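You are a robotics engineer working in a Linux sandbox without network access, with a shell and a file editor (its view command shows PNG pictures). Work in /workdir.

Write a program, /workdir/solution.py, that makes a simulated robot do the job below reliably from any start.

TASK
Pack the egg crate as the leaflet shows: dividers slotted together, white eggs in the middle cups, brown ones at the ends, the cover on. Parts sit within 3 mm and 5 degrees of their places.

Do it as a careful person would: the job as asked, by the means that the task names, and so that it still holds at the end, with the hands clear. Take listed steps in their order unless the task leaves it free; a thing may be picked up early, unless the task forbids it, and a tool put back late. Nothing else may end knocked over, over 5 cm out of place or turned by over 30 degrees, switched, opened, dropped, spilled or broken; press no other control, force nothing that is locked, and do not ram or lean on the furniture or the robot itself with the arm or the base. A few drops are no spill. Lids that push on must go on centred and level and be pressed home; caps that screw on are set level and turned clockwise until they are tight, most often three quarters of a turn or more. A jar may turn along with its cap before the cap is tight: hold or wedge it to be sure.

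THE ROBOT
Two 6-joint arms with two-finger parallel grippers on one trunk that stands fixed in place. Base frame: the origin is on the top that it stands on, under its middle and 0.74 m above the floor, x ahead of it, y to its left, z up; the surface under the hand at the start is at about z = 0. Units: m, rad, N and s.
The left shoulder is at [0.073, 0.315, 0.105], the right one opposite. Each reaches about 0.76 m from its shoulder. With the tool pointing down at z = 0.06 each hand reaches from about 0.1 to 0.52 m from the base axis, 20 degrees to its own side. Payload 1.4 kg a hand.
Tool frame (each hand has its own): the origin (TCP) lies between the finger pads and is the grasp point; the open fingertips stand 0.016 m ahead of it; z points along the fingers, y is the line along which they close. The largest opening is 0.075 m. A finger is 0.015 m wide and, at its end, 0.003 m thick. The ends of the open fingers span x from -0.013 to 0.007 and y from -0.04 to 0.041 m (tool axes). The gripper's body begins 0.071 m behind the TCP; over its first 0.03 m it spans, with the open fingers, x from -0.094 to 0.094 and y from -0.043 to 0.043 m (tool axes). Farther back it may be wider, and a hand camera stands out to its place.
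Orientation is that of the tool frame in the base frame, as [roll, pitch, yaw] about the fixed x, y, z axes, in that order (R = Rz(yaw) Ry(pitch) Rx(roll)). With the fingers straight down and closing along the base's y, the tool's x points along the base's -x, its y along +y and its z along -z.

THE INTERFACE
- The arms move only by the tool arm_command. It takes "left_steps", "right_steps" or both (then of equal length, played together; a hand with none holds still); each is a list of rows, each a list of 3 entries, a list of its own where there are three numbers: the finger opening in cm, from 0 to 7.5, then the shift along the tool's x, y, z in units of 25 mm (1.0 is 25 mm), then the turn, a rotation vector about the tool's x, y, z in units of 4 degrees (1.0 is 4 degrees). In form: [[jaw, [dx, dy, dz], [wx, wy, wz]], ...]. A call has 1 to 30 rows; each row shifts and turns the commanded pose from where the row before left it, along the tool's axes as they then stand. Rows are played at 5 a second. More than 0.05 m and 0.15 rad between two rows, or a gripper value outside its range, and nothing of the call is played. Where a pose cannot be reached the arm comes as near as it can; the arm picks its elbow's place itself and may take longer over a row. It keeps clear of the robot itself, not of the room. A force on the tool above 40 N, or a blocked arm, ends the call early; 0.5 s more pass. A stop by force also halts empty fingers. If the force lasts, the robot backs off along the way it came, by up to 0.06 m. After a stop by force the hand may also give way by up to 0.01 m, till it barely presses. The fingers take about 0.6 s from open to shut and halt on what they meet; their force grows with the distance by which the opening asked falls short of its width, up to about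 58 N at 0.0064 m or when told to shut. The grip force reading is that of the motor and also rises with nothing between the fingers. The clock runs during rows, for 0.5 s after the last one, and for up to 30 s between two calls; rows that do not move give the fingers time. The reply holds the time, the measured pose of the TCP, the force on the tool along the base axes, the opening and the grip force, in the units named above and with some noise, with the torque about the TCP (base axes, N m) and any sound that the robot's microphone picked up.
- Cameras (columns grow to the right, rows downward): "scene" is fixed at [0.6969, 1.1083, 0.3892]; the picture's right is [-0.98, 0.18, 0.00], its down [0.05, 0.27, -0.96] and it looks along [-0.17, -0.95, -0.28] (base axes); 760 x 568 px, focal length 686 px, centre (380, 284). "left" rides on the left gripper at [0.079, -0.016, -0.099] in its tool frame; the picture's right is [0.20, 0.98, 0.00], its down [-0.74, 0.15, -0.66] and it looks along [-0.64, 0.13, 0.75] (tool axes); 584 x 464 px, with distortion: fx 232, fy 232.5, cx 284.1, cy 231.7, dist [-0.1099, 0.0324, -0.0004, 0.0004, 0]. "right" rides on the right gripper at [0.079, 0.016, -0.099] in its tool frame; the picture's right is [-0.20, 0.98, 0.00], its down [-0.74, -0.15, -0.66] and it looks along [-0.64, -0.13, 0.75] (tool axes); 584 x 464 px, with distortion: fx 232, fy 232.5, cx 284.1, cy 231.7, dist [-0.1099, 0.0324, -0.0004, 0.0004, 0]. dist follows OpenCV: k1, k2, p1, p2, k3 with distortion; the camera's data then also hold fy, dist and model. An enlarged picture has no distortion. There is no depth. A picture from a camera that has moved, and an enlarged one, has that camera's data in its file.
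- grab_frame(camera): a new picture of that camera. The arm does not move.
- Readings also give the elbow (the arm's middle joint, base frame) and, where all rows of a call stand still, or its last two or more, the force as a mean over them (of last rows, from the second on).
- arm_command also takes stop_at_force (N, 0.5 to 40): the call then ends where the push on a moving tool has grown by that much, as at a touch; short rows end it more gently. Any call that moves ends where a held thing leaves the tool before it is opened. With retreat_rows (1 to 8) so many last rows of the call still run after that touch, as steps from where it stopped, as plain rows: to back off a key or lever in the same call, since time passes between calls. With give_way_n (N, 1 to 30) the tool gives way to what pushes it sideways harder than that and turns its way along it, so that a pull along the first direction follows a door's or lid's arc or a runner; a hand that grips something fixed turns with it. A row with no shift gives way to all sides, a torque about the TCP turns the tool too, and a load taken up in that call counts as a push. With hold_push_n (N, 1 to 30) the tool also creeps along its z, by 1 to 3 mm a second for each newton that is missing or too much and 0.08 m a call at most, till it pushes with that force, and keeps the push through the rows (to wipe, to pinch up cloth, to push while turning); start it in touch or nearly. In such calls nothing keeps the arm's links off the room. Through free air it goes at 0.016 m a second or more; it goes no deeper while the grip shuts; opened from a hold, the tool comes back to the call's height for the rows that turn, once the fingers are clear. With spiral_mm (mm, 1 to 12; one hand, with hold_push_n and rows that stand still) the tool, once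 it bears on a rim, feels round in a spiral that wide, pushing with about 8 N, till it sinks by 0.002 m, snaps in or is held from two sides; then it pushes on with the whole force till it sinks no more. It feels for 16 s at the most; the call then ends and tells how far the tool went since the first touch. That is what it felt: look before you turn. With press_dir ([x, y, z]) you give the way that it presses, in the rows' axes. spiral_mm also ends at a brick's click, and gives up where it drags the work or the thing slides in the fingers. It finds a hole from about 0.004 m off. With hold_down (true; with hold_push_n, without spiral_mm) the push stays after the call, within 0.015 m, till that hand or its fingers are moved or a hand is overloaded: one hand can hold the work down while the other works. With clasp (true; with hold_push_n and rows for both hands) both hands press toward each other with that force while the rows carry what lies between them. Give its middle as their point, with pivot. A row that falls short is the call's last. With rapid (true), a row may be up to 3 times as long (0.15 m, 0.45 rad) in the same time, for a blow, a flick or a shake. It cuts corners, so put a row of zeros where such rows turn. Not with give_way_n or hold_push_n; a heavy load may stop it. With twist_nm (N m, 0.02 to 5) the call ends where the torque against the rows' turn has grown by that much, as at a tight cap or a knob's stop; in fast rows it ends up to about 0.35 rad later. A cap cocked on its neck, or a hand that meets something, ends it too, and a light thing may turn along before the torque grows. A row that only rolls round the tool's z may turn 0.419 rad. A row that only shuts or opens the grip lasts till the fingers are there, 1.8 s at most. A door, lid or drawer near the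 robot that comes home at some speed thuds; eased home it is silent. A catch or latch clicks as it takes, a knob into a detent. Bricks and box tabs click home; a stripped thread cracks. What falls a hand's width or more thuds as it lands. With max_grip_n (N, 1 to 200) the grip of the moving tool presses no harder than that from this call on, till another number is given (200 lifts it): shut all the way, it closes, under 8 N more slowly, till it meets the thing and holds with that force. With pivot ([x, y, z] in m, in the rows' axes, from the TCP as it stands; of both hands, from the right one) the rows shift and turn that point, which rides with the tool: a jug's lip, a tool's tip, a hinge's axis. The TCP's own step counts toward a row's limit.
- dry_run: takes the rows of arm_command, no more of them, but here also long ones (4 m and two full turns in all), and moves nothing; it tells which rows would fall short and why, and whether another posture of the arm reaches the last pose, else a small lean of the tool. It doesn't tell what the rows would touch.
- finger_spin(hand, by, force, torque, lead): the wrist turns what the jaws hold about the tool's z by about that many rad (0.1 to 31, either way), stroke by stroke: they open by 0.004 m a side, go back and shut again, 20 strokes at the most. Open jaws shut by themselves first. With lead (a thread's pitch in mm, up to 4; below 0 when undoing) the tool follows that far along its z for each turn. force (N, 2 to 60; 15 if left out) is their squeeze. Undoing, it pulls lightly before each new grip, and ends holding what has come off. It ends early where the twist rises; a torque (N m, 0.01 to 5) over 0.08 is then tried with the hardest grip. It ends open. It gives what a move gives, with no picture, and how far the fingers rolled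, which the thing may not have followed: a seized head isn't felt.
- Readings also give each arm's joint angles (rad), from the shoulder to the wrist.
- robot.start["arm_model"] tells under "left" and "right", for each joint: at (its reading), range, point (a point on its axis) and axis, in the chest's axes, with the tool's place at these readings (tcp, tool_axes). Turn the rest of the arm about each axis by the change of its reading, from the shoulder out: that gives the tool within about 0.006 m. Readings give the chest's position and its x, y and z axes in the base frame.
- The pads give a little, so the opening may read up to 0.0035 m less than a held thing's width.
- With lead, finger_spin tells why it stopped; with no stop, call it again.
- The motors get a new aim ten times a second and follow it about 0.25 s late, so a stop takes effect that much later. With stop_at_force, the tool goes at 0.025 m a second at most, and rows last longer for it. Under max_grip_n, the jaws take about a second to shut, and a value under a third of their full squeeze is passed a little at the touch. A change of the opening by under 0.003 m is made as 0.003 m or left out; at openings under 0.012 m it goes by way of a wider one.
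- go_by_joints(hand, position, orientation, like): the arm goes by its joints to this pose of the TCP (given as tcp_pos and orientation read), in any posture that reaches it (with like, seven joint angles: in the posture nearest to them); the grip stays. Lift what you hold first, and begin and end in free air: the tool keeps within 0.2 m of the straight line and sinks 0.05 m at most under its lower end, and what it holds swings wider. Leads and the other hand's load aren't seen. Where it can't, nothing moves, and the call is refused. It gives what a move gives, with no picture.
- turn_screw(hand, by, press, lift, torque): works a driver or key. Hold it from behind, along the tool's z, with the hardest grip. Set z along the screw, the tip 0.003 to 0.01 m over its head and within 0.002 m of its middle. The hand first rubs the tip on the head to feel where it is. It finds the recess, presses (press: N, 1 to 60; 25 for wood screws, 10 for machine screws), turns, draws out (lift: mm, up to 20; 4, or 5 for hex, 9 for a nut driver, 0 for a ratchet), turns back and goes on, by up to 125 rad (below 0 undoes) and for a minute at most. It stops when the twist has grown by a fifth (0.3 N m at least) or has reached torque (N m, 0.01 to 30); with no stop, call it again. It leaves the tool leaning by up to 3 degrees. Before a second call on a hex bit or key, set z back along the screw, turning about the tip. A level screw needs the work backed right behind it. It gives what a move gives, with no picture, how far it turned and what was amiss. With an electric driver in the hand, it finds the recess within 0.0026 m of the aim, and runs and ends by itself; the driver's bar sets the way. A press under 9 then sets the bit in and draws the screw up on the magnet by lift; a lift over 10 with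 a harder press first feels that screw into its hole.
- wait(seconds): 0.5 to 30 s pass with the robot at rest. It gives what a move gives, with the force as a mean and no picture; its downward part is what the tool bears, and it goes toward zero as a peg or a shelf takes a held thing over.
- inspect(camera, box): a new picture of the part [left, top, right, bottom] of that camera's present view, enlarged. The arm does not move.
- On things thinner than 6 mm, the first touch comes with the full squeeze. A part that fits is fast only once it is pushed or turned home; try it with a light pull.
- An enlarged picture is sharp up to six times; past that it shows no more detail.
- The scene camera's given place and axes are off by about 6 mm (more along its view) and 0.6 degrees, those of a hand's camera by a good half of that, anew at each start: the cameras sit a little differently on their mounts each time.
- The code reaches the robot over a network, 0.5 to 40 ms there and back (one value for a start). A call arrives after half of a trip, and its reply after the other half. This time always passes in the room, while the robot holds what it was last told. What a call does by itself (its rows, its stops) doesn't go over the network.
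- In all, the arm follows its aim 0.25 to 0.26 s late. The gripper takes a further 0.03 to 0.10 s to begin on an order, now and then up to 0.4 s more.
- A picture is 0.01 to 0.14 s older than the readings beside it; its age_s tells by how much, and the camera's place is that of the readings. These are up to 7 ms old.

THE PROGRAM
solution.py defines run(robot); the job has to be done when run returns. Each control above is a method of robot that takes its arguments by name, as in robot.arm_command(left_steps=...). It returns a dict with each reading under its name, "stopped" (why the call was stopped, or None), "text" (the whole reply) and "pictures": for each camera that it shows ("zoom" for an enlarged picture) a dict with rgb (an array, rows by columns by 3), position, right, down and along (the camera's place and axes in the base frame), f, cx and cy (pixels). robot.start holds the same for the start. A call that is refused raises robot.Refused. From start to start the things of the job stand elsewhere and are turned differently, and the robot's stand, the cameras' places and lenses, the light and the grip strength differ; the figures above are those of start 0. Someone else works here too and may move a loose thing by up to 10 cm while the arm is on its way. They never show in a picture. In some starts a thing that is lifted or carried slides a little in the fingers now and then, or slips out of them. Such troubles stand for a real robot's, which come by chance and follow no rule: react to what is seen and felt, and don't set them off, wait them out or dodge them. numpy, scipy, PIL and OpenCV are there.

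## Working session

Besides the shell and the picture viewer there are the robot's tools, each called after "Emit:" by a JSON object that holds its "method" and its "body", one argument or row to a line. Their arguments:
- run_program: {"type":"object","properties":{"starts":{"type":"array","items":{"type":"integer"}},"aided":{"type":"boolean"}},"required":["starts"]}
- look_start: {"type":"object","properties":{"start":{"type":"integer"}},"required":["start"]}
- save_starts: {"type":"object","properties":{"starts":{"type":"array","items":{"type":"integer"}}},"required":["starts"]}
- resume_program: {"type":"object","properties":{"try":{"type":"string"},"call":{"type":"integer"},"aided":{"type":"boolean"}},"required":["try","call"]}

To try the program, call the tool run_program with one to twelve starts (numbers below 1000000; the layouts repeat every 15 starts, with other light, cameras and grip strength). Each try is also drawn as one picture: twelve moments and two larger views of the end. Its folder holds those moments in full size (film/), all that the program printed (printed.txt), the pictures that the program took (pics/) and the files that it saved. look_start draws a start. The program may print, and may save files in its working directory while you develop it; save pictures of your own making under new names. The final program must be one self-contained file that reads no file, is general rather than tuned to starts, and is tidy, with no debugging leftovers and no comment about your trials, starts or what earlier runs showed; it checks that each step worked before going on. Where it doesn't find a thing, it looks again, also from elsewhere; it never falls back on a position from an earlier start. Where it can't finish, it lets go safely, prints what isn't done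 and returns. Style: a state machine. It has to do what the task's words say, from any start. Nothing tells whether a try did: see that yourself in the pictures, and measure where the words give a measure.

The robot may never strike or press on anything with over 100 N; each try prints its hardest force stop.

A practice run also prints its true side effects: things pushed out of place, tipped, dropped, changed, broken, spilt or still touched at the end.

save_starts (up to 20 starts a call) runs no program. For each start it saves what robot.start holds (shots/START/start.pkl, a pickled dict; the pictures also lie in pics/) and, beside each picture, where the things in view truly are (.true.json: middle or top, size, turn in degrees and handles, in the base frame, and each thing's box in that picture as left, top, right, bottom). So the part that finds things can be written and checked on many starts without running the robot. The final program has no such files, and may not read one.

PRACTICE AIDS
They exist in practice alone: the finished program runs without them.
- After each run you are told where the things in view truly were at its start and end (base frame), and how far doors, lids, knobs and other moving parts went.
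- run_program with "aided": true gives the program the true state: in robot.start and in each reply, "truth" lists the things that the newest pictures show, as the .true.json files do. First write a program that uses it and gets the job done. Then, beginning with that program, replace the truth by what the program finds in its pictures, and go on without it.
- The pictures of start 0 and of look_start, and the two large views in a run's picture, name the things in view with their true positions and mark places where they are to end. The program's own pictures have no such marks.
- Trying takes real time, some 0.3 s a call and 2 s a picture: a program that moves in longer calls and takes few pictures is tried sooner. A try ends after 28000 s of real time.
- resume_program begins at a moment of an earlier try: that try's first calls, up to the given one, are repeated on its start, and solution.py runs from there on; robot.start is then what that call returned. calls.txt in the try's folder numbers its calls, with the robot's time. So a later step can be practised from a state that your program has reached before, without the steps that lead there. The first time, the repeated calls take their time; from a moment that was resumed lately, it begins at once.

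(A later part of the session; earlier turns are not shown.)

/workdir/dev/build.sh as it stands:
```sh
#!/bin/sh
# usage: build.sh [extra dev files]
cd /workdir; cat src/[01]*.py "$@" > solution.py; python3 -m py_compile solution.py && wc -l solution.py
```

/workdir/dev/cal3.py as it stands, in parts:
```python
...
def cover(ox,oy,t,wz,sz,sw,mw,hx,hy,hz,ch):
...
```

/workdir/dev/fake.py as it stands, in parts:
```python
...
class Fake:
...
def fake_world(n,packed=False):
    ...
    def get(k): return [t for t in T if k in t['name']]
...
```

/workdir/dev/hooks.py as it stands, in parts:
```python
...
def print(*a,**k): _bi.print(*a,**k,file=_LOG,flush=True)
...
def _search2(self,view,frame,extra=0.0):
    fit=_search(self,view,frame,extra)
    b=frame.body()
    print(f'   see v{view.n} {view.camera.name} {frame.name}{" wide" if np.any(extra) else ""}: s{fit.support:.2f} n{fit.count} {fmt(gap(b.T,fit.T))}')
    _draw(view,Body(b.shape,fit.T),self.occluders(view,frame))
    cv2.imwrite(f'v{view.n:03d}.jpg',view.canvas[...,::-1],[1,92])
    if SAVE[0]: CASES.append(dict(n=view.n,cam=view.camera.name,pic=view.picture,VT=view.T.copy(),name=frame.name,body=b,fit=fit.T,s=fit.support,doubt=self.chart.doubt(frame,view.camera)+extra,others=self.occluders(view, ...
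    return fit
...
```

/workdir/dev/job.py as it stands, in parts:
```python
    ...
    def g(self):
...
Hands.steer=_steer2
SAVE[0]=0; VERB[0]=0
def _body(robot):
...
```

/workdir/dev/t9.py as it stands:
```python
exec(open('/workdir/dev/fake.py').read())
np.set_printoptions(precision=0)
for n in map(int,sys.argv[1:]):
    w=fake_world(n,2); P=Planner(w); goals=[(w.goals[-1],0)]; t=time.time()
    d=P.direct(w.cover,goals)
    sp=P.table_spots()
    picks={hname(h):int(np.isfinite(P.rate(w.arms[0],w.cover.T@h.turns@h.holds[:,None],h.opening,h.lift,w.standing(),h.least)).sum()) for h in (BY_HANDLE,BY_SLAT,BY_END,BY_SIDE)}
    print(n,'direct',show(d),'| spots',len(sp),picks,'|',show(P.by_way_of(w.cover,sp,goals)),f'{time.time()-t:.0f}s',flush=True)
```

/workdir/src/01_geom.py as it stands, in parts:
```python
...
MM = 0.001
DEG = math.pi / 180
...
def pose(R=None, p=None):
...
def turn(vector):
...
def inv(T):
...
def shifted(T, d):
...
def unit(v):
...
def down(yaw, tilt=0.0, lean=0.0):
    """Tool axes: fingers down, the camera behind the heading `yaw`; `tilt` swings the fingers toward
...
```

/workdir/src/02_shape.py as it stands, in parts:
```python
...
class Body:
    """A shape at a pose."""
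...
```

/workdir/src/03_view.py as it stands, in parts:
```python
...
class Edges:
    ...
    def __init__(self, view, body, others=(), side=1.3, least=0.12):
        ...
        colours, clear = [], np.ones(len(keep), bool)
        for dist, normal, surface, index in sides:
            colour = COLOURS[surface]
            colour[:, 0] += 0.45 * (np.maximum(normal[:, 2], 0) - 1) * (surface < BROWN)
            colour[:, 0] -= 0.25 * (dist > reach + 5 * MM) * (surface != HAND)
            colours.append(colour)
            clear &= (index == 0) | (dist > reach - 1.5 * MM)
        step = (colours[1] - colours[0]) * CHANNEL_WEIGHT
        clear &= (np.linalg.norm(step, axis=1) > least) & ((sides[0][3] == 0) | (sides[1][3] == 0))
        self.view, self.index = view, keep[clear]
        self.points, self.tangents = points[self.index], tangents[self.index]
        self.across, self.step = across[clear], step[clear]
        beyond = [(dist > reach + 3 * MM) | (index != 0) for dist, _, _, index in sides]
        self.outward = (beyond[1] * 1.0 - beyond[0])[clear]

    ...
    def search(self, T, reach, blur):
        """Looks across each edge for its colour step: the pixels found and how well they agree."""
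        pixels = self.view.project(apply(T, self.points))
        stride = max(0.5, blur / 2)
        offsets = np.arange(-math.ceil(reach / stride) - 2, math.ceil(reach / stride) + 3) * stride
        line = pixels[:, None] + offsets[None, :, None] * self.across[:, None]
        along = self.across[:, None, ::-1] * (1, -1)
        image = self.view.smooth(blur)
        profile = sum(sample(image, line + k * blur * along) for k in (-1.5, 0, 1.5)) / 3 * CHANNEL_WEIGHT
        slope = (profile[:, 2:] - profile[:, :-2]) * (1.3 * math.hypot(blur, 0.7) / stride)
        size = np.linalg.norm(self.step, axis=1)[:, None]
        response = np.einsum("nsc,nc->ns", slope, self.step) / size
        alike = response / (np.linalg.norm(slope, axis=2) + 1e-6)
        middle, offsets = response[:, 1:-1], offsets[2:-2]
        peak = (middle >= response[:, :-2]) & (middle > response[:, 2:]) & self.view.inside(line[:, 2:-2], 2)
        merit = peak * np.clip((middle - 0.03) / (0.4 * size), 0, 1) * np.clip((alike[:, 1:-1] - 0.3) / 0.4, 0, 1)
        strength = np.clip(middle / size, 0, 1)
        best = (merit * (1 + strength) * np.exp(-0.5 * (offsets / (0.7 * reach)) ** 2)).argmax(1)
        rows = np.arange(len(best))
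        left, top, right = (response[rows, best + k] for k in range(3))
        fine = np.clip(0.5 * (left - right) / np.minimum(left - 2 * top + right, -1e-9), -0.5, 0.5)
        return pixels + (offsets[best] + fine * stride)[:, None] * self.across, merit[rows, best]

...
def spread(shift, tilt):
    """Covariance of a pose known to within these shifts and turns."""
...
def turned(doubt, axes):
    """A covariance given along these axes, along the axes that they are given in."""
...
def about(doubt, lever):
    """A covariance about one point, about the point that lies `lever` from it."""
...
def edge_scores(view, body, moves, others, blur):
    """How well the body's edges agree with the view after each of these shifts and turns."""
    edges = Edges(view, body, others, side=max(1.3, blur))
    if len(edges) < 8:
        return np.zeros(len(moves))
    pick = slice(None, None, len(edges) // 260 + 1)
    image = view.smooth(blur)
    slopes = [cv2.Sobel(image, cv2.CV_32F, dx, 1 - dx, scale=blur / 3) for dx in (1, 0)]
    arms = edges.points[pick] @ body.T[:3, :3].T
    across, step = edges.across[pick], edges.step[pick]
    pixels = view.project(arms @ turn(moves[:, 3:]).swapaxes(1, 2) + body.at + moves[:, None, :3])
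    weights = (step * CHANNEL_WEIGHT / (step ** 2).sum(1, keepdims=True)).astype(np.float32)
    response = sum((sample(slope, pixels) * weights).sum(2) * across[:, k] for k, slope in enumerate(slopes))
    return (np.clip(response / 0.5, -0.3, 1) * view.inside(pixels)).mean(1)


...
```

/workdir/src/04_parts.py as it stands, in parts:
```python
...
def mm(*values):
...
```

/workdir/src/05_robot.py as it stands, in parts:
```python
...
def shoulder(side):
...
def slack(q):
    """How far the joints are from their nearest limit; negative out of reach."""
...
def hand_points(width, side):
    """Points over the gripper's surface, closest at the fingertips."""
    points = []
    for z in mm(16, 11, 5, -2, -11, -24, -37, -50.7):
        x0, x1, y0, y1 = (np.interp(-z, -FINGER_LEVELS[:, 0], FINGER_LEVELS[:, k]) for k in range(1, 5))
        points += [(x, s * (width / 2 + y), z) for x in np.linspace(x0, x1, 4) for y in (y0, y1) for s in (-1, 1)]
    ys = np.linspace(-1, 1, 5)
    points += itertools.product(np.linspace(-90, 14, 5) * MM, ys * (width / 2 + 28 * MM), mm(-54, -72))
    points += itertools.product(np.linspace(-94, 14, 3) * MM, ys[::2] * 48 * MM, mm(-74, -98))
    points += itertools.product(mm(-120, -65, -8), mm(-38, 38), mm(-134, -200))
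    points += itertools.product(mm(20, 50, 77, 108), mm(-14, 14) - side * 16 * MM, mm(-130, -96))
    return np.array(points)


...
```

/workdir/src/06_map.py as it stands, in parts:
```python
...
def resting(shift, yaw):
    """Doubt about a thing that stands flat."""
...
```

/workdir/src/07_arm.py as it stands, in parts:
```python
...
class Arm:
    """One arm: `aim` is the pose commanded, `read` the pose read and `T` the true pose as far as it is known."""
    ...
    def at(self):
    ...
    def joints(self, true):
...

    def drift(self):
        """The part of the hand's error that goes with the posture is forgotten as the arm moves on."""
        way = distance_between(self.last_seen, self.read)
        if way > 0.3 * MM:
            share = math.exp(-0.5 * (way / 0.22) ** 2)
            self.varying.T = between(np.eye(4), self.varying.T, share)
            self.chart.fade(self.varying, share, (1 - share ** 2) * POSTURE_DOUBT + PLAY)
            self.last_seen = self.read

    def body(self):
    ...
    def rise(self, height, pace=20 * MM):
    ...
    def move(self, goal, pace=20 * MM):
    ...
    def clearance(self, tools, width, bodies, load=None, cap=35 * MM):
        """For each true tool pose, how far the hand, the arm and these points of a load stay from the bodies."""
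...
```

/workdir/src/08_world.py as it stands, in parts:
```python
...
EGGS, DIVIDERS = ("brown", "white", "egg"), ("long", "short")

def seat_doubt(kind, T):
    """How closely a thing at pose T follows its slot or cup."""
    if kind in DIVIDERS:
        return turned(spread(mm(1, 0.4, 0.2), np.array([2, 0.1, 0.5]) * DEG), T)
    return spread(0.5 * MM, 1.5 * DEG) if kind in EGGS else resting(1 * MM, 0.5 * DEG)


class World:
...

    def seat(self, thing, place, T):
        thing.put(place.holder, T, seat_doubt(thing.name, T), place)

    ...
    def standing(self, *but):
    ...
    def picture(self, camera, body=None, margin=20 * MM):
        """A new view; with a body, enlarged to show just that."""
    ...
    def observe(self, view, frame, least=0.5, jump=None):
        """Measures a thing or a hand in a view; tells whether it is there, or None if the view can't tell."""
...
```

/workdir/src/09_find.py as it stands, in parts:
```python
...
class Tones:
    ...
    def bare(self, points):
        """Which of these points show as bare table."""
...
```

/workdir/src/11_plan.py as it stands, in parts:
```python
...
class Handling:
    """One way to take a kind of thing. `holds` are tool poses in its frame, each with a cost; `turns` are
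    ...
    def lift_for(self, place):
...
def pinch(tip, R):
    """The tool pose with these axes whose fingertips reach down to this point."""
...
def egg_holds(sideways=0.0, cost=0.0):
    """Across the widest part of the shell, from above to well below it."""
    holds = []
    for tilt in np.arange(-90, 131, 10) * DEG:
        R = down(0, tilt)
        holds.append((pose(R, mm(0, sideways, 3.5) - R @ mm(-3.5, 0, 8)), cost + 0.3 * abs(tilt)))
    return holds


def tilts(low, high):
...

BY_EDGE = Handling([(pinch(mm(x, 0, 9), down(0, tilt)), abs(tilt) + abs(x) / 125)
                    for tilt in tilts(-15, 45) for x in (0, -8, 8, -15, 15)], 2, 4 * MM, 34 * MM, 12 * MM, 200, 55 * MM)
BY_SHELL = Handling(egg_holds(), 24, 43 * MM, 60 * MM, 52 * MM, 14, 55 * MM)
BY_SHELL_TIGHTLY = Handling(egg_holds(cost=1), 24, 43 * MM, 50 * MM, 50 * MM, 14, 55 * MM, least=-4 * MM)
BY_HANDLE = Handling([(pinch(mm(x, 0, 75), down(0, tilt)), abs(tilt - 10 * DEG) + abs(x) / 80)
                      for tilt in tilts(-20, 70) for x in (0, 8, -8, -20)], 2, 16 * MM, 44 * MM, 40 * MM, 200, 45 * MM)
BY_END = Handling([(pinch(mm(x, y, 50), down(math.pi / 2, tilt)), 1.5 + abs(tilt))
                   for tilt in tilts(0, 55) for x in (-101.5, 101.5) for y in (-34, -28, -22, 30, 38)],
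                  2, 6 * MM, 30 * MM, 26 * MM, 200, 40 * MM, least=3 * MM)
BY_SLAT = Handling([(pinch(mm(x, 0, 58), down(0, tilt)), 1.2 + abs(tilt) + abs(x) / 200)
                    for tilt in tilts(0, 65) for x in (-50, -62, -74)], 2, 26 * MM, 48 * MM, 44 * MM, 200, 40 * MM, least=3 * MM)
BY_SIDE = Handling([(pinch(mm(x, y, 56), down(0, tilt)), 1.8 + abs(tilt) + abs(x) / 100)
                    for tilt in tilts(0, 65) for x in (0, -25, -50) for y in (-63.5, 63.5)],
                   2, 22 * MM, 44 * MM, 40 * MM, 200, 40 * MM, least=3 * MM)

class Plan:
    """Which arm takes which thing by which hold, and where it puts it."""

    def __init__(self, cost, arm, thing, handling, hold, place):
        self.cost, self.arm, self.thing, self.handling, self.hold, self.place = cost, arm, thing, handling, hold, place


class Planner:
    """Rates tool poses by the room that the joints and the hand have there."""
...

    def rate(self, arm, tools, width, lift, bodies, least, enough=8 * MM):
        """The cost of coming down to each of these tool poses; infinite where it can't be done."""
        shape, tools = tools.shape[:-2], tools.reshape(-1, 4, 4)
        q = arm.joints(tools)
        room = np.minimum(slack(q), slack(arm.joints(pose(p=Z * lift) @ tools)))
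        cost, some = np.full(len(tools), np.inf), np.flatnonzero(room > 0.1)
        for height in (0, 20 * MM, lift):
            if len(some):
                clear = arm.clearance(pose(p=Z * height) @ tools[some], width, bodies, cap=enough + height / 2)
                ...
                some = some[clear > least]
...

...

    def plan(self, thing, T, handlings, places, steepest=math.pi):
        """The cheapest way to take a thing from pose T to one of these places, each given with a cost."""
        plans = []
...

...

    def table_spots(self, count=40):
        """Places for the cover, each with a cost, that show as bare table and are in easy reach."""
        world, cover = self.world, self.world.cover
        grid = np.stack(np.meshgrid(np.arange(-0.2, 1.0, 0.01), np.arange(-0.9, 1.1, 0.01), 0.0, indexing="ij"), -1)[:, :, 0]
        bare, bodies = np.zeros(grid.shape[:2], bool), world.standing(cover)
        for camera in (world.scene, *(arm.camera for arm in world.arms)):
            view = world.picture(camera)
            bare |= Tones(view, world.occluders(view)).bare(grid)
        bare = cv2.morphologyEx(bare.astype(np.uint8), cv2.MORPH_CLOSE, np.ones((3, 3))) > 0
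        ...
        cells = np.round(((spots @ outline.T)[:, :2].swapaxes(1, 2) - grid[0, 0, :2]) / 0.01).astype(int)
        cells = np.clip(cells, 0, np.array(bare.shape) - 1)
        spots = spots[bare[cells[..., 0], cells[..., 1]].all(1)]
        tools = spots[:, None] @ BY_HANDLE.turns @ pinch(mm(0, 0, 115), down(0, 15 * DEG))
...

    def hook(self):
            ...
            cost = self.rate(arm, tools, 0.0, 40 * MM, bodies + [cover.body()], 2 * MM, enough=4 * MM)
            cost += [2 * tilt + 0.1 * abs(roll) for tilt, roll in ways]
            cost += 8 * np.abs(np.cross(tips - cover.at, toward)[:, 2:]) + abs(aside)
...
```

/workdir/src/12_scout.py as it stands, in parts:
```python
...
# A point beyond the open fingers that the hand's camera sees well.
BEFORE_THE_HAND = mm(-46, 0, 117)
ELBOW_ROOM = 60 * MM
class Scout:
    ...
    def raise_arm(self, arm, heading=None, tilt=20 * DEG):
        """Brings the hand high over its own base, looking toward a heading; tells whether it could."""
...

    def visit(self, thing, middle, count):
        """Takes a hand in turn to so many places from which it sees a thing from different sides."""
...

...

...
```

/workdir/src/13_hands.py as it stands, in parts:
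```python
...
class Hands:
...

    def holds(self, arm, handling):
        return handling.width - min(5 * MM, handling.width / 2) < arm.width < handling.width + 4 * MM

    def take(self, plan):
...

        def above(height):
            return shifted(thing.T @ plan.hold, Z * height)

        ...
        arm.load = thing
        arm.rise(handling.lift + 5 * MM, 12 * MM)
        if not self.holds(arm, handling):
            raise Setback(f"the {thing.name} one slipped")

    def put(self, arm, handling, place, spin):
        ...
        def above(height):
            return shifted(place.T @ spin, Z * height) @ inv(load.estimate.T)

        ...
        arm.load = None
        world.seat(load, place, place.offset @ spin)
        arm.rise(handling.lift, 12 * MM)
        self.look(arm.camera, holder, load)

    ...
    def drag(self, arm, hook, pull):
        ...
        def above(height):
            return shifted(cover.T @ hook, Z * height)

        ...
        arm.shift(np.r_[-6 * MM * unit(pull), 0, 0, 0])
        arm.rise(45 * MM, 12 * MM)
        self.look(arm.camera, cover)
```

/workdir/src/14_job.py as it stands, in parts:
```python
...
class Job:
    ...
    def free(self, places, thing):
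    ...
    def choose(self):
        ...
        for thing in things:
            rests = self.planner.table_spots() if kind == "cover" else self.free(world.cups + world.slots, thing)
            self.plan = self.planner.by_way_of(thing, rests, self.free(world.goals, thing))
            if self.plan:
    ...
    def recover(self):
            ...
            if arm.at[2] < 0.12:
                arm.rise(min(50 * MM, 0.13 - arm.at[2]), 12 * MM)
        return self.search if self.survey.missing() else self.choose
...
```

View /workdir/v/a.png

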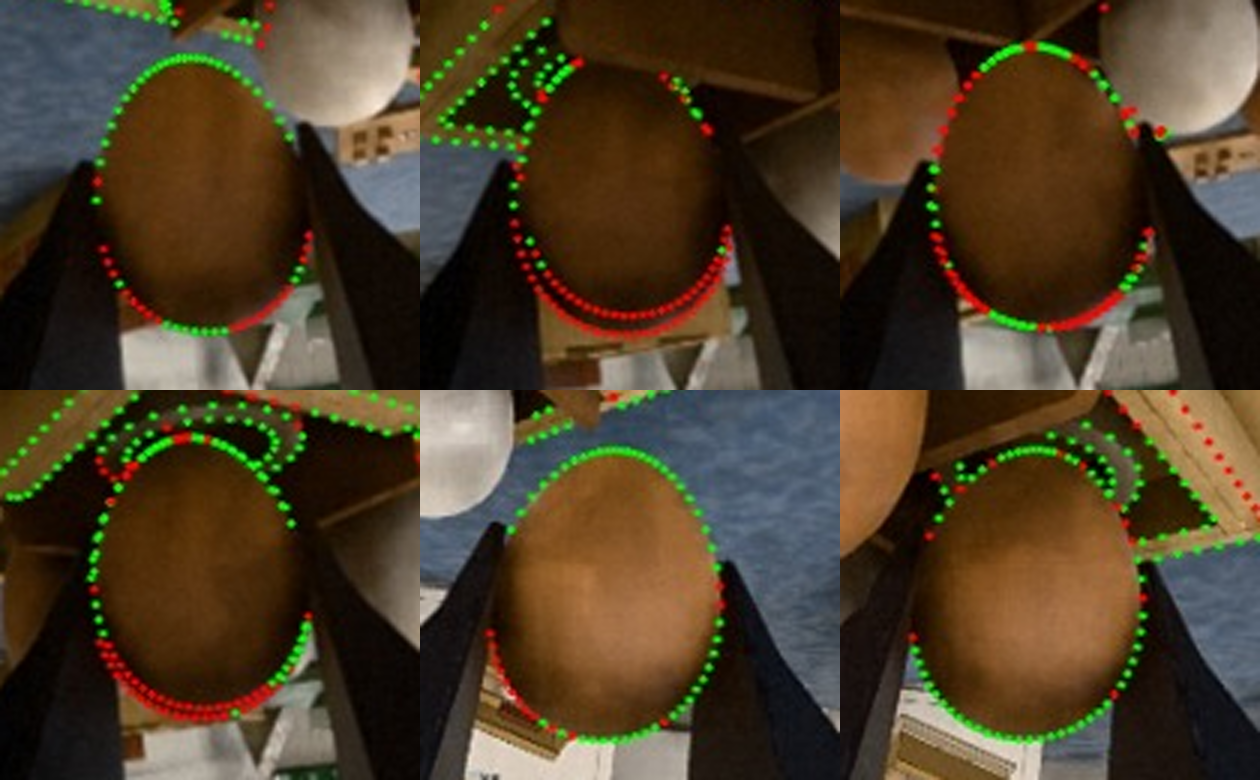

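```bash
cd /workdir; cat > dev/t10.py <<'E'
exec(open('/workdir/dev/fake.py').read())
np.set_printoptions(precision=2)
for n in range(15):
    w=fake_world(n,2); P=Planner(w); g=w.goals[-1]; a=w.arms[0]
    H=np.array([pinch(mm(0,0,75),down(0,t*DEG)) for t in range(-30,41,10)])
    T=g.T@BY_HANDLE.turns@H[:,None]
    print(n,'seat',slack(a.joints(T)).max(1),'+25',slack(a.joints(pose(p=Z*.025)@T)).max(1),'+85',slack(a.joints(pose(p=Z*.085)@T)).max(1))
E
python3 dev/t10.py
```

```text
0 seat [-0.03 -0.08  0.01  0.19  0.36  0.51  0.66  0.82] +25 [-0.03 -0.08 -0.1   0.09  0.26  0.41  0.57  0.72] +85 [-0.03 -0.08 -0.14 -0.2  -0.01  0.16  0.32  0.48]
1 seat [0.33 0.31 0.29 0.24 0.25 0.28 0.29 0.28] +25 [0.23 0.22 0.19 0.14 0.15 0.18 0.19 0.19] +85 [-0.01 -0.03 -0.07 -0.12 -0.12 -0.09 -0.07 -0.07]
2 seat [0.36 0.34 0.31 0.26 0.27 0.31 0.33 0.32] +25 [0.26 0.24 0.21 0.16 0.17 0.21 0.23 0.23] +85 [ 0.03 -0.   -0.04 -0.1  -0.1  -0.05 -0.03 -0.02]
3 seat [ 0.05  0.09  0.11  0.11  0.1   0.08  0.03 -0.04] +25 [-0.06 -0.02 -0.01 -0.   -0.02 -0.04 -0.08 -0.15] +85 [-0.44 -0.46 -1.   -1.   -1.   -1.   -1.   -1.  ]
4 seat [0.35 0.34 0.32 0.29 0.3  0.32 0.32 0.3 ] +25 [0.25 0.25 0.23 0.19 0.2  0.22 0.23 0.2 ] +85 [ 0.02  0.01 -0.02 -0.06 -0.05 -0.03 -0.02 -0.04]
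5 seat [0.24 0.17 0.1  0.22 0.34 0.45 0.55 0.64] +25 [0.24 0.17 0.1  0.12 0.24 0.35 0.45 0.55] +85 [ 0.24  0.17  0.06 -0.07 -0.03  0.09  0.2   0.31]
6 seat [0.3  0.27 0.22 0.16 0.16 0.21 0.25 0.27] +25 [0.2  0.17 0.12 0.05 0.05 0.1  0.14 0.17] +85 [-0.05 -0.1  -0.18 -0.28 -1.   -0.24 -0.17 -0.12]
7 seat [0.23 0.18 0.11 0.14 0.27 0.39 0.5  0.61] +25 [0.23 0.18 0.11 0.04 0.17 0.29 0.4  0.51] +85 [ 0.23  0.13  0.01 -0.14 -0.13  0.02  0.15  0.27]
8 seat [0.31 0.21 0.18 0.29 0.39 0.48 0.56 0.63] +25 [0.31 0.21 0.12 0.2  0.29 0.38 0.46 0.52] +85 [ 0.23  0.16  0.07 -0.03  0.05  0.14  0.22  0.29]
9 seat [-0.13 -0.17 -0.1   0.13  0.32  0.51  0.68  0.86] +25 [-0.13 -0.17 -0.21  0.02  0.22  0.41  0.58  0.77] +85 [-0.13 -0.17 -0.21 -0.27 -0.07  0.15  0.34  0.53]
10 seat [-0.68 -0.68 -0.7  -0.72  0.22  0.51  0.79  1.06] +25 [-0.68 -0.68 -0.7  -0.72  0.09  0.41  0.69  0.96] +85 [-0.68 -0.68 -0.7  -0.72 -1.    0.11  0.44  0.72]
11 seat [0.2  0.1  0.18 0.3  0.41 0.51 0.6  0.69] +25 [0.2  0.1  0.08 0.2  0.31 0.41 0.5  0.58] +85 [ 0.2   0.1  -0.   -0.04  0.07  0.17  0.27  0.35]
12 seat [-0.27 -0.28 -0.31 -0.36  0.17  0.42  0.65  0.88] +25 [-0.27 -0.28 -0.31 -0.36  0.04  0.32  0.56  0.79] +85 [-0.27 -0.28 -0.31 -0.36 -1.   -0.01  0.29  0.54]
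13 seat [0.44 0.33 0.23 0.3  0.38 0.45 0.5  0.54] +25 [0.41 0.33 0.23 0.2  0.28 0.35 0.4  0.44] +85 [ 0.17  0.12  0.05 -0.03  0.04  0.11  0.16  0.2 ]
14 seat [0.39 0.38 0.35 0.31 0.34 0.36 0.37 0.35] +25 [0.29 0.28 0.25 0.21 0.24 0.26 0.27 0.25] +85 [ 0.05  0.04  0.01 -0.03 -0.01  0.02  0.03  0.01]
```

```bash
cd /workdir; cat > dev/ed.py <<'E'
import glob
def sub(key,a,b,n=1):
    path=glob.glob(f'/workdir/src/{key}*')[0] if key[0].isdigit() else '/workdir/dev/'+key
    s=open(path).read(); assert s.count(a)>=1,(path,a[:80]); open(path,'w').write(s.replace(a,b) if n==0 else s.replace(a,b,n))
def cut(key,a,b,new):
    """replace from the start of a up to (not including) b"""
    path=glob.glob(f'/workdir/src/{key}*')[0] if key[0].isdigit() else '/workdir/dev/'+key
    s=open(path).read(); i=s.index(a); j=len(s) if b is None else s.index(b,i); open(path,'w').write(s[:i]+new+s[j:])
E
python3 - <<'E'
exec(open('/workdir/dev/ed.py').read())
sub('03','''        clear &= (np.linalg.norm(step, axis=1) > least) & ((sides[0][3] == 0) | (sides[1][3] == 0))
''','''        self.rounded = isinstance(body.shape, EggShape)
        clear &= ((np.linalg.norm(step, axis=1) > least) | self.rounded) & ((sides[0][3] == 0) | (sides[1][3] == 0))
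''')
sub('03','''        """Looks across each edge for its colour step: the pixels found and how well they agree."""''',
'''        """Looks across each edge for its colour step: the pixels found and how well they agree.
        The shading of a rounded thing can't be foreseen, so there the step is taken as it shows."""''')
sub('03','''        size = np.linalg.norm(self.step, axis=1)[:, None]
        response = np.einsum("nsc,nc->ns", slope, self.step) / size
''','''        step = profile[:, -1] - profile[:, 0] if self.rounded else self.step
        size = np.maximum(np.linalg.norm(step, axis=1), 0.12)[:, None]
        response = np.einsum("nsc,nc->ns", slope, step) / size
''')
sub('03','''(step ** 2).sum(1, keepdims=True))''','''np.maximum((step ** 2).sum(1, keepdims=True), 0.015))''')
sub('08','''def seat_doubt(kind, T):
    """How closely a thing at pose T follows its slot or cup."""
    if kind in DIVIDERS:
        return turned(spread(mm(1, 0.4, 0.2), np.array([2, 0.1, 0.5]) * DEG), T)
    return spread(0.5 * MM, 1.5 * DEG) if kind in EGGS else resting(1 * MM, 0.5 * DEG)
''','''def seat_doubt(kind, T, placed):
    """How closely a thing at pose T follows its slot or cup. An egg tilts about a point under its middle."""
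    if kind in DIVIDERS:
        return turned(spread(mm(1, 0.4, 0.2), np.array([2, 0.1, 0.5]) * DEG), T)
    if kind in EGGS:
        return about(spread(0.15 * MM, (3 if placed else 1) * DEG), Z * 7.8 * MM)
    return resting(1 * MM, 0.5 * DEG)
''')
sub('08','''    def seat(self, thing, place, T):
        thing.put(place.holder, T, seat_doubt(thing.name, T), place)''','''    def seat(self, thing, place, T, placed=False):
        thing.put(place.holder, T, seat_doubt(thing.name, T, placed), place)''')
sub('13','world.seat(load, place, place.offset @ spin)','world.seat(load, place, place.offset @ spin, placed=True)')
sub('05','''    points += itertools.product(mm(-120, -65, -8), mm(-38, 38), mm(-134, -200))
    points += itertools.product(mm(20, 50, 77, 108), mm(-14, 14) - side * 16 * MM, mm(-130, -96))''','''    points += itertools.product(mm(-124, -65, -4), mm(-42, 42), mm(-134, -200))
    points += itertools.product(mm(20, 50, 76, 94, 112), mm(-19, 0, 19) - side * 16 * MM, mm(-134, -92))''')
sub('07','''    def drift(self):''','''    def hovering(self, tools, height, pivot=None):
        """True tool poses raised by a height, and leaned outward about the pivot as far as the joints need it."""
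        tools = pose(p=Z * height) @ tools.reshape(-1, 4, 4)
        pivots = tools[:, :3, 3] if pivot is None else pivot + Z * height
        axes = unit(np.cross(tools[:, :3, 3] - shoulder(self.side), Z))
        result = tools.copy()
        for lean in np.arange(1.5 * DEG, height * 0.22 * DEG / MM, 1.5 * DEG):
            short = slack(self.joints(result)) < 0.05
            if short.any():
                R = turn(axes * lean)
                result[short, :3, :3] = (R @ tools[:, :3, :3])[short]
                result[short, :3, 3] = (np.einsum("nij,nj->ni", R, tools[:, :3, 3] - pivots) + pivots)[short]
        return result

    def drift(self):''')
cut('11','    def rate(','    def plan(','''    def rate(self, arm, tools, width, lift, bodies, least, enough=8 * MM, pivot=None):
        """The cost of coming down to each of these tool poses; infinite where it can't be done."""
        shape, tools = tools.shape[:-2], tools.reshape(-1, 4, 4)
        q = arm.joints(tools)
        cost, some = np.full(len(tools), np.inf), np.flatnonzero(slack(q) > 0.06)
        cost[some] = 2 * np.maximum(0, 0.45 - slack(q[some])) + 0.15 * np.abs(q[some, 4:]).sum(1)
        cost[some] += 0.6 * np.maximum(0, np.arccos(-tools[some, 2, 2].clip(-1, 1)) - 10 * DEG)
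        for T in self.failed:
            miss = ((tools[some] - T) * (0.2, 0.2, 0.2, 1)).reshape(-1, 16)
            cost[some] += 0.4 * np.exp(-(miss ** 2).sum(1) / (60 * MM) ** 2)
        tight = np.zeros(len(tools))
        for height in (0, 20 * MM, lift):
            if len(some):
                raised = arm.hovering(tools[some], height, pivot)
                clear = arm.clearance(raised, width, bodies, cap=enough + height / 2)
                tight[some] = np.maximum(tight[some], 1 - (clear - height / 4) / enough)
                fits = (clear > least) & (slack(arm.joints(raised)) > 0.03)
                cost[some[~fits]], some = np.inf, some[fits]
        return (cost + tight).reshape(shape)

    def put_costs(self, arm, thing, handling, holds, place):
        """The cost of putting the thing in a place, for each of the holds and each of its turns."""
        tools, middle = place.T @ handling.turns @ holds[:, None], place.T[:3, 3]
        least, bodies = min(handling.least, 0.0) / 4 + 0.5 * MM, self.world.standing(thing)
        cost = self.rate(arm, tools, handling.release, handling.lift_for(place), bodies, least, pivot=middle)
        return cost + np.linalg.norm(middle - shoulder(arm.side))

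''')
sub('11','cost + 0.3 * abs(tilt)))','cost))')
sub('11','abs(tilt) + abs(x) / 125)','abs(x) / 125)')
sub('11','abs(tilt - 10 * DEG) + abs(x) / 80)','abs(x) / 40)')
sub('11','1.5 + abs(tilt))','1.5)')
sub('11','1.2 + abs(tilt) + abs(x) / 200)','0.6 + abs(x) / 60)')
sub('11','1.8 + abs(tilt) + abs(x) / 100)','1.8 + abs(x) / 100)')
sub('11','cost += [2 * tilt + 0.1','cost += [tilt + 0.1')
sub('11','def table_spots(self, count=40):','def table_spots(self, views, count=40):')
sub('11','np.arange(-0.2, 1.0, 0.01)','np.arange(0.1, 1.0, 0.01)')
sub('11','''        for camera in (world.scene, *(arm.camera for arm in world.arms)):
            view = world.picture(camera)
''','''        for view in views:
''')
sub('11','''        cells = np.clip(cells, 0, np.array(bare.shape) - 1)
        spots = spots[bare[cells[..., 0], cells[..., 1]].all(1)]''','''        cells = np.clip(cells + 1, 0, bare.shape)
        spots = spots[np.pad(bare[:-1, :-1], 1)[cells[..., 0], cells[..., 1]].all(1)]''')
sub('12','mm(-46, 0, 117)','mm(-15, 0, 133)')
sub('12','''    def visit(self''','''    def views_toward(self, thing):
        """Views of the table between a thing and the nearer arm."""
        world = self.world
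        arm = min(world.arms, key=lambda arm: np.linalg.norm(thing.at - shoulder(arm.side)))
        toward = thing.at - shoulder(arm.side)
        for aside in (0, 35 * DEG * arm.side):
            if self.raise_arm(arm, math.atan2(toward[1], toward[0]) + aside, 8 * DEG):
                view = world.picture(arm.camera)
                for other in (world.crate, world.rack):
                    world.observe(view, other)
                yield view
        yield world.picture(world.scene)

    def visit(self''')
sub('14','''            rests = self.planner.table_spots() if kind == "cover" else self.free(world.cups + world.slots, thing)
''','''            rests = self.free(world.cups + world.slots, thing)
            if kind == "cover" and self.planner.can_take(thing):
                rests = self.planner.table_spots(self.scout.views_toward(thing))
''')
cut('11','    def plan(','    def seat(','''    def pick_costs(self, arm, thing, T, handling):
        """The cost of taking a thing at pose T, for each of the holds and each of its turns."""
        tools = T @ handling.turns @ handling.holds[:, None]
        bodies = self.world.standing(thing) + [Body(thing.shape, T)] * (thing is self.world.cover)
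        return self.rate(arm, tools, handling.opening, handling.lift, bodies, handling.least) + 4 * tools[..., 2, 1] ** 2

    def plan(self, thing, T, handlings, places):
        """The cheapest way to take a thing from pose T to one of these places, each given with a cost."""
        plans = []
        for arm, handling in itertools.product(self.world.arms, handlings):
            pick = self.pick_costs(arm, thing, T, handling)
            some = np.flatnonzero(np.isfinite(pick).any(1))
            for place, extra in places if len(some) else ():
                put = self.put_costs(arm, thing, handling, handling.holds[some], place)
                total = handling.costs[some] + pick[some].min(1) + put.min(1) + extra
                k = some[total.argmin()]
                plans.append(Plan(total.min(), arm, thing, handling, handling.turns[pick[k].argmin()] @ handling.holds[k], place))
        return min((plan for plan in plans if np.isfinite(plan.cost)), key=lambda plan: plan.cost, default=None)

    def can_take(self, thing):
        return any(np.isfinite(self.pick_costs(arm, thing, thing.T, handling)).any()
                   for arm in self.world.arms for handling in HANDLINGS[thing.name])

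    def direct(self, thing, goals, T=None):
        """A plan that takes a thing straight to one of its goals, or None."""
        for handling in HANDLINGS[thing.name][:2 if thing.name in EGGS else 1]:
            if plan := self.plan(thing, thing.T if T is None else T, [handling], goals):
                return plan

    def by_way_of(self, thing, rests, goals):
        """A plan that takes a thing to one of these rests from which it can go on to a goal, or None."""
        while plan := self.plan(thing, thing.T, HANDLINGS[thing.name], rests):
            if self.direct(thing, goals, plan.place.T):
                return plan
            rests = [rest for rest in rests if rest[0] is not plan.place]

''')
cut('11','BY_HANDLE = ','BY_END =','''BY_HANDLE, BY_HANDLE_FROM_AFAR = (
    Handling([(pinch(mm(x, 0, 75), down(0, tilt)), abs(x) / 40) for tilt in steep for x in offsets],
             2, 16 * MM, 44 * MM, 40 * MM, 200, 45 * MM)
    for steep, offsets in ((tilts(-20, 35), (0, 8, -8)), (tilts(0, 70), (0, -8, -20))))
''')
sub('11','''

class Plan:''','''# The first ways bring a thing to its goal; the others will do to bring it nearer.
HANDLINGS = {"long": [BY_EDGE], "short": [BY_EDGE], "white": [BY_SHELL, BY_SHELL_TIGHTLY], "brown": [BY_SHELL, BY_SHELL_TIGHTLY],
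             "cover": [BY_HANDLE, BY_HANDLE_FROM_AFAR, BY_SLAT, BY_END, BY_SIDE]}


class Plan:''')
sub('13','''            return shifted(thing.T @ plan.hold, Z * height)''','''            return arm.hovering(thing.T @ plan.hold, height)[0]''')
sub('13','''        arm.rise(handling.lift + 5 * MM, 12 * MM)
''','''        self.lift(arm, handling.lift + 5 * MM)
''')
sub('13','''            return shifted(place.T @ spin, Z * height) @ inv(load.estimate.T)''','''            return arm.hovering(place.T @ spin @ inv(load.estimate.T), height, place.T[:3, 3])[0]''')
sub('13','''        arm.rise(handling.lift, 12 * MM)
''','''        self.lift(arm, handling.lift)
''')
sub('13','''            return shifted(cover.T @ hook, Z * height)''','''            return arm.hovering(cover.T @ hook, height)[0]''')
sub('13','''        arm.rise(45 * MM, 12 * MM)
''','''        self.lift(arm, 45 * MM)
''')
sub('13','''    def holds(self''','''    def lift(self, arm, height):
        arm.move(arm.hovering(arm.T, height)[0], 12 * MM)

    def holds(self''')
sub('13','handling.width - min(5 * MM, handling.width / 2)','max(handling.width - 5 * MM, 0.4 * MM)')
sub('14','arm.rise(min(50 * MM, 0.13 - arm.at[2]), 12 * MM)','self.hands.lift(arm, 50 * MM)')
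sub('hooks.py','''    if SAVE[0]: CASES''','''    if view.camera.name!='scene' and fit.info is not None and frame in self.large and frame.holder is Table or frame in self.arms and fit.info is not None:
        a=view.camera.arm; OBS.append(dict(n=view.n,arm=a.name,read=a.read.copy(),aim=a.aim.copy(),given=view.camera.given,mount=view.camera.mount.T.copy(),load=a.load and a.load.name,name=frame.name,rel=inv(view.T)@fit.T,info=turned(fit.info,view.T[:3,:3].T),s=fit.support,count=fit.count,truth=[t for t in (LAST.get('any') or []) if 'crate' in t['name'] or 'leaflet' in t['name']]))
    if SAVE[0] and frame.name in SAVE: CASES''')
sub('job.py','SAVE[0]=0;','''_grip=Arm.grip
def _grip2(self,*a):
    _grip(self,*a); print(f'      grip {a} -> {self.width*1e3:.1f} {self.squeeze}')
Arm.grip=_grip2
SAVE[:]=[1,'brown','white'];''')
sub('t9.py','P.table_spots()','P.table_spots([w.picture(c) for c in (w.scene,w.arms[0].camera)])')
sub('t9.py','(BY_HANDLE,BY_SLAT','(BY_HANDLE_FROM_AFAR,BY_SLAT')
E
python3 dev/t9.py 0 1 2 3 4 5 6 7 > /tmp/a.txt & python3 dev/t9.py 8 9 10 11 12 13 14; wait; cat /tmp/a.txt
```

```text
8 direct left BY_HANDLE c1.03 tilt 20 hold [ 5. -0. 92.] -> cover [277. 104.] 13 | spots 10 {'BY_HANDLE_FROM_AFAR': 45, 'BY_SLAT': 42, 'BY_END': 37, 'BY_SIDE': 83} | left BY_HANDLE c1.16 tilt 20 hold [ 5. -0. 92.] -> spot [460. 390.] 15 3s
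9 direct None | spots 1 {'BY_HANDLE_FROM_AFAR': 0, 'BY_SLAT': 0, 'BY_END': 3, 'BY_SIDE': 0} | left BY_END c7.03 tilt 45 hold [-102.   33.   66.] -> spot [220. 390.] 105 1s
10 direct None | spots 38 {'BY_HANDLE_FROM_AFAR': 0, 'BY_SLAT': 0, 'BY_END': 0, 'BY_SIDE': 0} | None 1s
11 direct left BY_HANDLE c1.53 tilt 35 hold [-17.   0.  92.] -> cover [334. 289.] -134 | spots 25 {'BY_HANDLE_FROM_AFAR': 25, 'BY_SLAT': 29, 'BY_END': 17, 'BY_SIDE': 42} | left BY_HANDLE_FROM_AFAR c1.41 tilt 40 hold [-10.   0.  91.] -> spot [250. 480.] 45 3s
12 direct None | spots 40 {'BY_HANDLE_FROM_AFAR': 0, 'BY_SLAT': 0, 'BY_END': 1, 'BY_SIDE': 0} | left BY_END c4.55 tilt 50 hold [102.  34.  65.] -> spot [340. 390.] 165 1s
13 direct None | spots 16 {'BY_HANDLE_FROM_AFAR': 0, 'BY_SLAT': 0, 'BY_END': 3, 'BY_SIDE': 0} | left BY_END c4.20 tilt 45 hold [102. -33.  66.] -> spot [340. 450.] 0 1s
14 direct None | spots 20 {'BY_HANDLE_FROM_AFAR': 11, 'BY_SLAT': 16, 'BY_END': 0, 'BY_SIDE': 21} | left BY_HANDLE_FROM_AFAR c2.21 tilt 60 hold [14. -0. 88.] -> spot [340. 540.] 45 2s
0 direct None | spots 23 {'BY_HANDLE_FROM_AFAR': 0, 'BY_SLAT': 0, 'BY_END': 0, 'BY_SIDE': 0} | None 1s
1 direct None | spots 40 {'BY_HANDLE_FROM_AFAR': 0, 'BY_SLAT': 0, 'BY_END': 0, 'BY_SIDE': 0} | None 1s
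2 direct None | spots 27 {'BY_HANDLE_FROM_AFAR': 8, 'BY_SLAT': 13, 'BY_END': 0, 'BY_SIDE': 14} | left BY_HANDLE_FROM_AFAR c2.37 tilt 65 hold [15. -0. 87.] -> spot [370. 480.] 45 1s
3 direct None | spots 40 {'BY_HANDLE_FROM_AFAR': 4, 'BY_SLAT': 9, 'BY_END': 0, 'BY_SIDE': 8} | left BY_HANDLE_FROM_AFAR c3.10 tilt 70 hold [-35.   0.  86.] -> spot [370. 570.] 60 2s
4 direct None | spots 30 {'BY_HANDLE_FROM_AFAR': 8, 'BY_SLAT': 13, 'BY_END': 0, 'BY_SIDE': 17} | left BY_HANDLE_FROM_AFAR c2.41 tilt 65 hold [15. -0. 87.] -> spot [340. 480.] 0 2s
5 direct None | spots 37 {'BY_HANDLE_FROM_AFAR': 2, 'BY_SLAT': 0, 'BY_END': 2, 'BY_SIDE': 12} | left BY_HANDLE_FROM_AFAR c3.67 tilt 70 hold [-15.   0.  86.] -> spot [340. 480.] 60 2s
6 direct None | spots 40 {'BY_HANDLE_FROM_AFAR': 0, 'BY_SLAT': 0, 'BY_END': 3, 'BY_SIDE': 0} | left BY_END c4.08 tilt 45 hold [-102.  -33.   66.] -> spot [340. 390.] 165 1s
7 direct None | spots 1 {'BY_HANDLE_FROM_AFAR': 0, 'BY_SLAT': 0, 'BY_END': 1, 'BY_SIDE': 0} | None 1s
```

```bash
cd /workdir; dev/build.sh dev/hooks.py dev/job.py; git add -A src dev >/dev/null; git commit -qm job; cat > dev/sum.sh <<'E'
#!/bin/sh
# usage: sum.sh run [start]
for d in /workdir/runs/$(printf %03d $1)_start${2:-*}; do echo "#### $(basename $d)"; grep -a "^== \(search\|drag\|insp\|recov\|retire\)\|missing\|PLAN\|Setback\|JUMP\|!!\|INSP\|Error\|sit well\|Not done\|packed" $d/log.txt | sed 's/\[ */[/g; s/  */ /g; s/\.[0-9]* / /g; s/\.[0-9]*\]/]/g' | cut -c1-${W:-120}; done
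E
chmod +x dev/sum.sh
```

```text
2231 solution.py
bash: git: command not found
bash: git: command not found
```

Emit:
{"method": "run_program", "body": {
  "starts": [0,3,6,8],
  "aided": true
}}

```text
start 0: the program ran to its end; ended at 482 s after 335 calls; force stops 0; side effects: none; picture: runs/020_start0/film.png
truly, at the start (base frame, m): egg crate middle [0.414, 0.224, 0.014], turned 123.0 degrees; long divider middle [0.619, 0.4, 0.019], turned -135.0 degrees; short divider middle [0.555, 0.463, 0.019], turned -135.0 degrees; short divider middle [0.587, 0.431, 0.019], turned -135.0 degrees; brown hen egg middle [0.247, -0.021, 0.038], turned -135.0 degrees; white hen egg middle [0.302, 0.035, 0.038], turned -135.0 degrees; brown hen egg middle [0.192, -0.076, 0.038], turned -135.0 degrees; brown hen egg middle [0.247, 0.09, 0.038], turned -135.0 degrees; white hen egg middle [0.136, -0.021, 0.038], turned -135.0 degrees; brown hen egg middle [0.192, 0.035, 0.038], turned -135.0 degrees; crate cover middle [0.762, 0.174, 0.047], turned -95.0 degrees; leaflet middle [0.516, -0.177, 0.133], turned -133.0 degrees
truly, at the end (base frame, m): egg crate middle [0.414, 0.224, 0.014], turned 123.0 degrees; long divider middle [0.414, 0.224, 0.024], turned 123.0 degrees; short divider middle [0.431, 0.199, 0.024], turned -147.0 degrees; short divider middle [0.398, 0.249, 0.024], turned -147.0 degrees; brown hen egg middle [0.422, 0.157, 0.041], turned -89.0 degrees; white hen egg middle [0.389, 0.208, 0.041], turned -102.0 degrees; brown hen egg middle [0.471, 0.192, 0.041], turned -69.0 degrees; brown hen egg middle [0.357, 0.258, 0.041], turned -102.0 degrees; white hen egg middle [0.44, 0.241, 0.041], turned -70.0 degrees; brown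 hen egg middle [0.406, 0.29, 0.041], turned -87.0 degrees; crate cover middle [0.415, 0.224, 0.058], turned 123.0 degrees
setbacks 3 reseats 0 open [] calls 335 cpu 101

start 3: the program ran to its end; ended at 29 s after 14 calls; force stops 0; side effects: none; picture: runs/020_start3/film.png
truly, at the start (base frame, m): egg crate middle [0.463, 0.164, 0.014], turned 70.0 degrees; long divider middle [0.583, 0.435, 0.019], turned -135.0 degrees; short divider middle [0.52, 0.499, 0.019], turned -135.0 degrees; short divider middle [0.552, 0.467, 0.019], turned -135.0 degrees; brown hen egg middle [0.211, 0.015, 0.038], turned -135.0 degrees; white hen egg middle [0.267, 0.07, 0.038], turned -135.0 degrees; brown hen egg middle [0.03, -0.159, 0.021], turned -45.0 degrees; brown hen egg middle [0.211, 0.125, 0.038], turned -135.0 degrees; white hen egg middle [0.101, 0.015, 0.038], turned -135.0 degrees; brown hen egg middle [0.156, 0.07, 0.038], turned -135.0 degrees; crate cover middle [0.803, 0.331, 0.047], turned 13.0 degrees; leaflet middle [0.544, -0.077, 0.133], turned -135.0 degrees
truly, at the end (base frame, m): egg crate middle [0.463, 0.164, 0.014], turned 70.0 degrees; long divider middle [0.583, 0.435, 0.019], turned -135.0 degrees; short divider middle [0.52, 0.499, 0.019], turned -135.0 degrees; short divider middle [0.552, 0.467, 0.019], turned -135.0 degrees; brown hen egg middle [0.211, 0.015, 0.038], turned -135.0 degrees; white hen egg middle [0.267, 0.07, 0.038], turned -135.0 degrees; brown hen egg middle [0.03, -0.159, 0.021], turned -45.0 degrees; brown hen egg middle [0.211, 0.125, 0.038], turned -135.0 degrees; white hen egg middle [0.101, 0.015, 0.038], turned -135.0 degrees; brown hen egg middle [0.156, 0.07, 0.038], turned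 -135.0 degrees; crate cover middle [0.803, 0.331, 0.047], turned 13.0 degrees; leaflet middle [0.544, -0.077, 0.133], turned -135.0 degrees
ple(self.image, pixels), UNSEEN)
                                                            ~~~~~~^^^^^^^^^^^^^^^^^^^^
  File "solution.py", line 356, in sample
    return cv2.remap(image, pixels[..., 0], pixels[..., 1], cv2.INTER_LINEAR, borderMode=cv2.BORDER_REPLICATE)
           ~~~~~~~~~^^^^^^^^^^^^^^^^^^^^^^^^^^^^^^^^^^^^^^^^^^^^^^^^^^^^^^^^^^^^^^^^^^^^^^^^^^^^^^^^^^^^^^^^^^
cv2.error: OpenCV(4.12.0) /io/opencv/modules/imgproc/src/imgwarp.cpp:1713: error: (-215:Assertion failed) dst.cols < SHRT_MAX && dst.rows < SHRT_MAX && src.cols < SHRT_MAX && src.rows < SHRT_MAX in function 'remap'


setbacks 0 reseats 0 open ['long', 'short', 'short', 'brown', 'brown', 'white', 'white', 'brown', 'brown', 'cover'] calls 14 cpu 20

start 6: the program ran to its end; ended at 21 s after 11 calls; force stops 0; side effects: none; picture: runs/020_start6/film.png
truly, at the start (base frame, m): egg crate middle [0.451, 0.149, 0.014], turned 54.0 degrees; long divider middle [0.583, 0.435, 0.019], turned -135.0 degrees; short divider middle [0.52, 0.499, 0.019], turned -135.0 degrees; short divider middle [0.552, 0.467, 0.019], turned -135.0 degrees; brown hen egg middle [0.211, 0.015, 0.038], turned -135.0 degrees; white hen egg middle [0.267, 0.07, 0.038], turned -135.0 degrees; brown hen egg middle [0.156, -0.04, 0.038], turned -135.0 degrees; brown hen egg middle [0.264, 0.327, 0.028], turned 132.0 degrees; white hen egg middle [0.101, 0.015, 0.038], turned -135.0 degrees; brown hen egg middle [0.156, 0.07, 0.038], turned -135.0 degrees; crate cover middle [0.735, 0.329, 0.047], turned -61.0 degrees; leaflet middle [0.507, -0.114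, 0.133], turned -133.0 degrees
truly, at the end (base frame, m): egg crate middle [0.451, 0.149, 0.014], turned 54.0 degrees; long divider middle [0.583, 0.435, 0.019], turned -135.0 degrees; short divider middle [0.52, 0.499, 0.019], turned -135.0 degrees; short divider middle [0.552, 0.467, 0.019], turned -135.0 degrees; brown hen egg middle [0.211, 0.015, 0.038], turned -135.0 degrees; white hen egg middle [0.267, 0.07, 0.038], turned -135.0 degrees; brown hen egg middle [0.156, -0.04, 0.038], turned -135.0 degrees; brown hen egg middle [0.264, 0.327, 0.028], turned 132.0 degrees; white hen egg middle [0.101, 0.015, 0.038], turned -135.0 degrees; brown hen egg middle [0.156, 0.07, 0.038], turned -135.0 degrees; crate cover middle [0.735, 0.329, 0.047], turned -61.0 degrees; leaflet middle [0.507, -0.114, 0.133], turned -133.0 degrees
ple(self.image, pixels), UNSEEN)
                                                            ~~~~~~^^^^^^^^^^^^^^^^^^^^
  File "solution.py", line 356, in sample
    return cv2.remap(image, pixels[..., 0], pixels[..., 1], cv2.INTER_LINEAR, borderMode=cv2.BORDER_REPLICATE)
           ~~~~~~~~~^^^^^^^^^^^^^^^^^^^^^^^^^^^^^^^^^^^^^^^^^^^^^^^^^^^^^^^^^^^^^^^^^^^^^^^^^^^^^^^^^^^^^^^^^^
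cv2.error: OpenCV(4.12.0) /io/opencv/modules/imgproc/src/imgwarp.cpp:1713: error: (-215:Assertion failed) dst.cols < SHRT_MAX && dst.rows < SHRT_MAX && src.cols < SHRT_MAX && src.rows < SHRT_MAX in function 'remap'


setbacks 0 reseats 0 open ['long', 'short', 'short', 'brown', 'brown', 'white', 'white', 'brown', 'brown', 'cover'] calls 11 cpu 15

start 8: the program ran to its end; ended at 11 s after 6 calls; force stops 0; side effects: none; picture: runs/020_start8/film.png
truly, at the start (base frame, m): egg crate middle [0.277, 0.104, 0.014], turned 13.0 degrees; long divider middle [0.305, 0.32, 0.019], turned -90.0 degrees; short divider middle [0.215, 0.32, 0.019], turned -90.0 degrees; short divider middle [0.26, 0.32, 0.019], turned -90.0 degrees; brown hen egg middle [0.499, -0.245, 0.022], turned 99.0 degrees; white hen egg middle [0.339, -0.162, 0.038], turned -90.0 degrees; brown hen egg middle [0.251, -0.388, 0.021], turned -92.0 degrees; brown hen egg middle [0.261, -0.162, 0.038], turned -90.0 degrees; white hen egg middle [0.261, -0.318, 0.038], turned -90.0 degrees; brown hen egg middle [0.261, -0.24, 0.038], turned -90.0 degrees; crate cover middle [0.465, 0.387, 0.047], turned 133.0 degrees; leaflet middle [0.618, -0.171, 0.133], turned -93.0 degrees
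truly, at the end (base frame, m): egg crate middle [0.277, 0.104, 0.014], turned 13.0 degrees; long divider middle [0.305, 0.32, 0.019], turned -90.0 degrees; short divider middle [0.215, 0.32, 0.019], turned -90.0 degrees; short divider middle [0.26, 0.32, 0.019], turned -90.0 degrees; brown hen egg middle [0.499, -0.245, 0.022], turned 99.0 degrees; white hen egg middle [0.339, -0.162, 0.038], turned -90.0 degrees; brown hen egg middle [0.251, -0.388, 0.021], turned -92.0 degrees; brown hen egg middle [0.261, -0.162, 0.038], turned -90.0 degrees; white hen egg middle [0.261, -0.318, 0.038], turned -90.0 degrees; brown hen egg middle [0.261, -0.24, 0.038], turned -90.0 degrees; crate cover middle [0.465, 0.387, 0.047], turned 133.0 degrees; leaflet middle [0.618, -0.171, 0.133], turned -93.0 degrees
ple(self.image, pixels), UNSEEN)
                                                            ~~~~~~^^^^^^^^^^^^^^^^^^^^
  File "solution.py", line 356, in sample
    return cv2.remap(image, pixels[..., 0], pixels[..., 1], cv2.INTER_LINEAR, borderMode=cv2.BORDER_REPLICATE)
           ~~~~~~~~~^^^^^^^^^^^^^^^^^^^^^^^^^^^^^^^^^^^^^^^^^^^^^^^^^^^^^^^^^^^^^^^^^^^^^^^^^^^^^^^^^^^^^^^^^^
cv2.error: OpenCV(4.12.0) /io/opencv/modules/imgproc/src/imgwarp.cpp:1713: error: (-215:Assertion failed) dst.cols < SHRT_MAX && dst.rows < SHRT_MAX && src.cols < SHRT_MAX && src.rows < SHRT_MAX in function 'remap'


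setbacks 0 reseats 0 open ['long', 'short', 'short', 'brown', 'brown', 'white', 'white', 'brown', 'brown', 'cover'] calls 6 cpu 13
```

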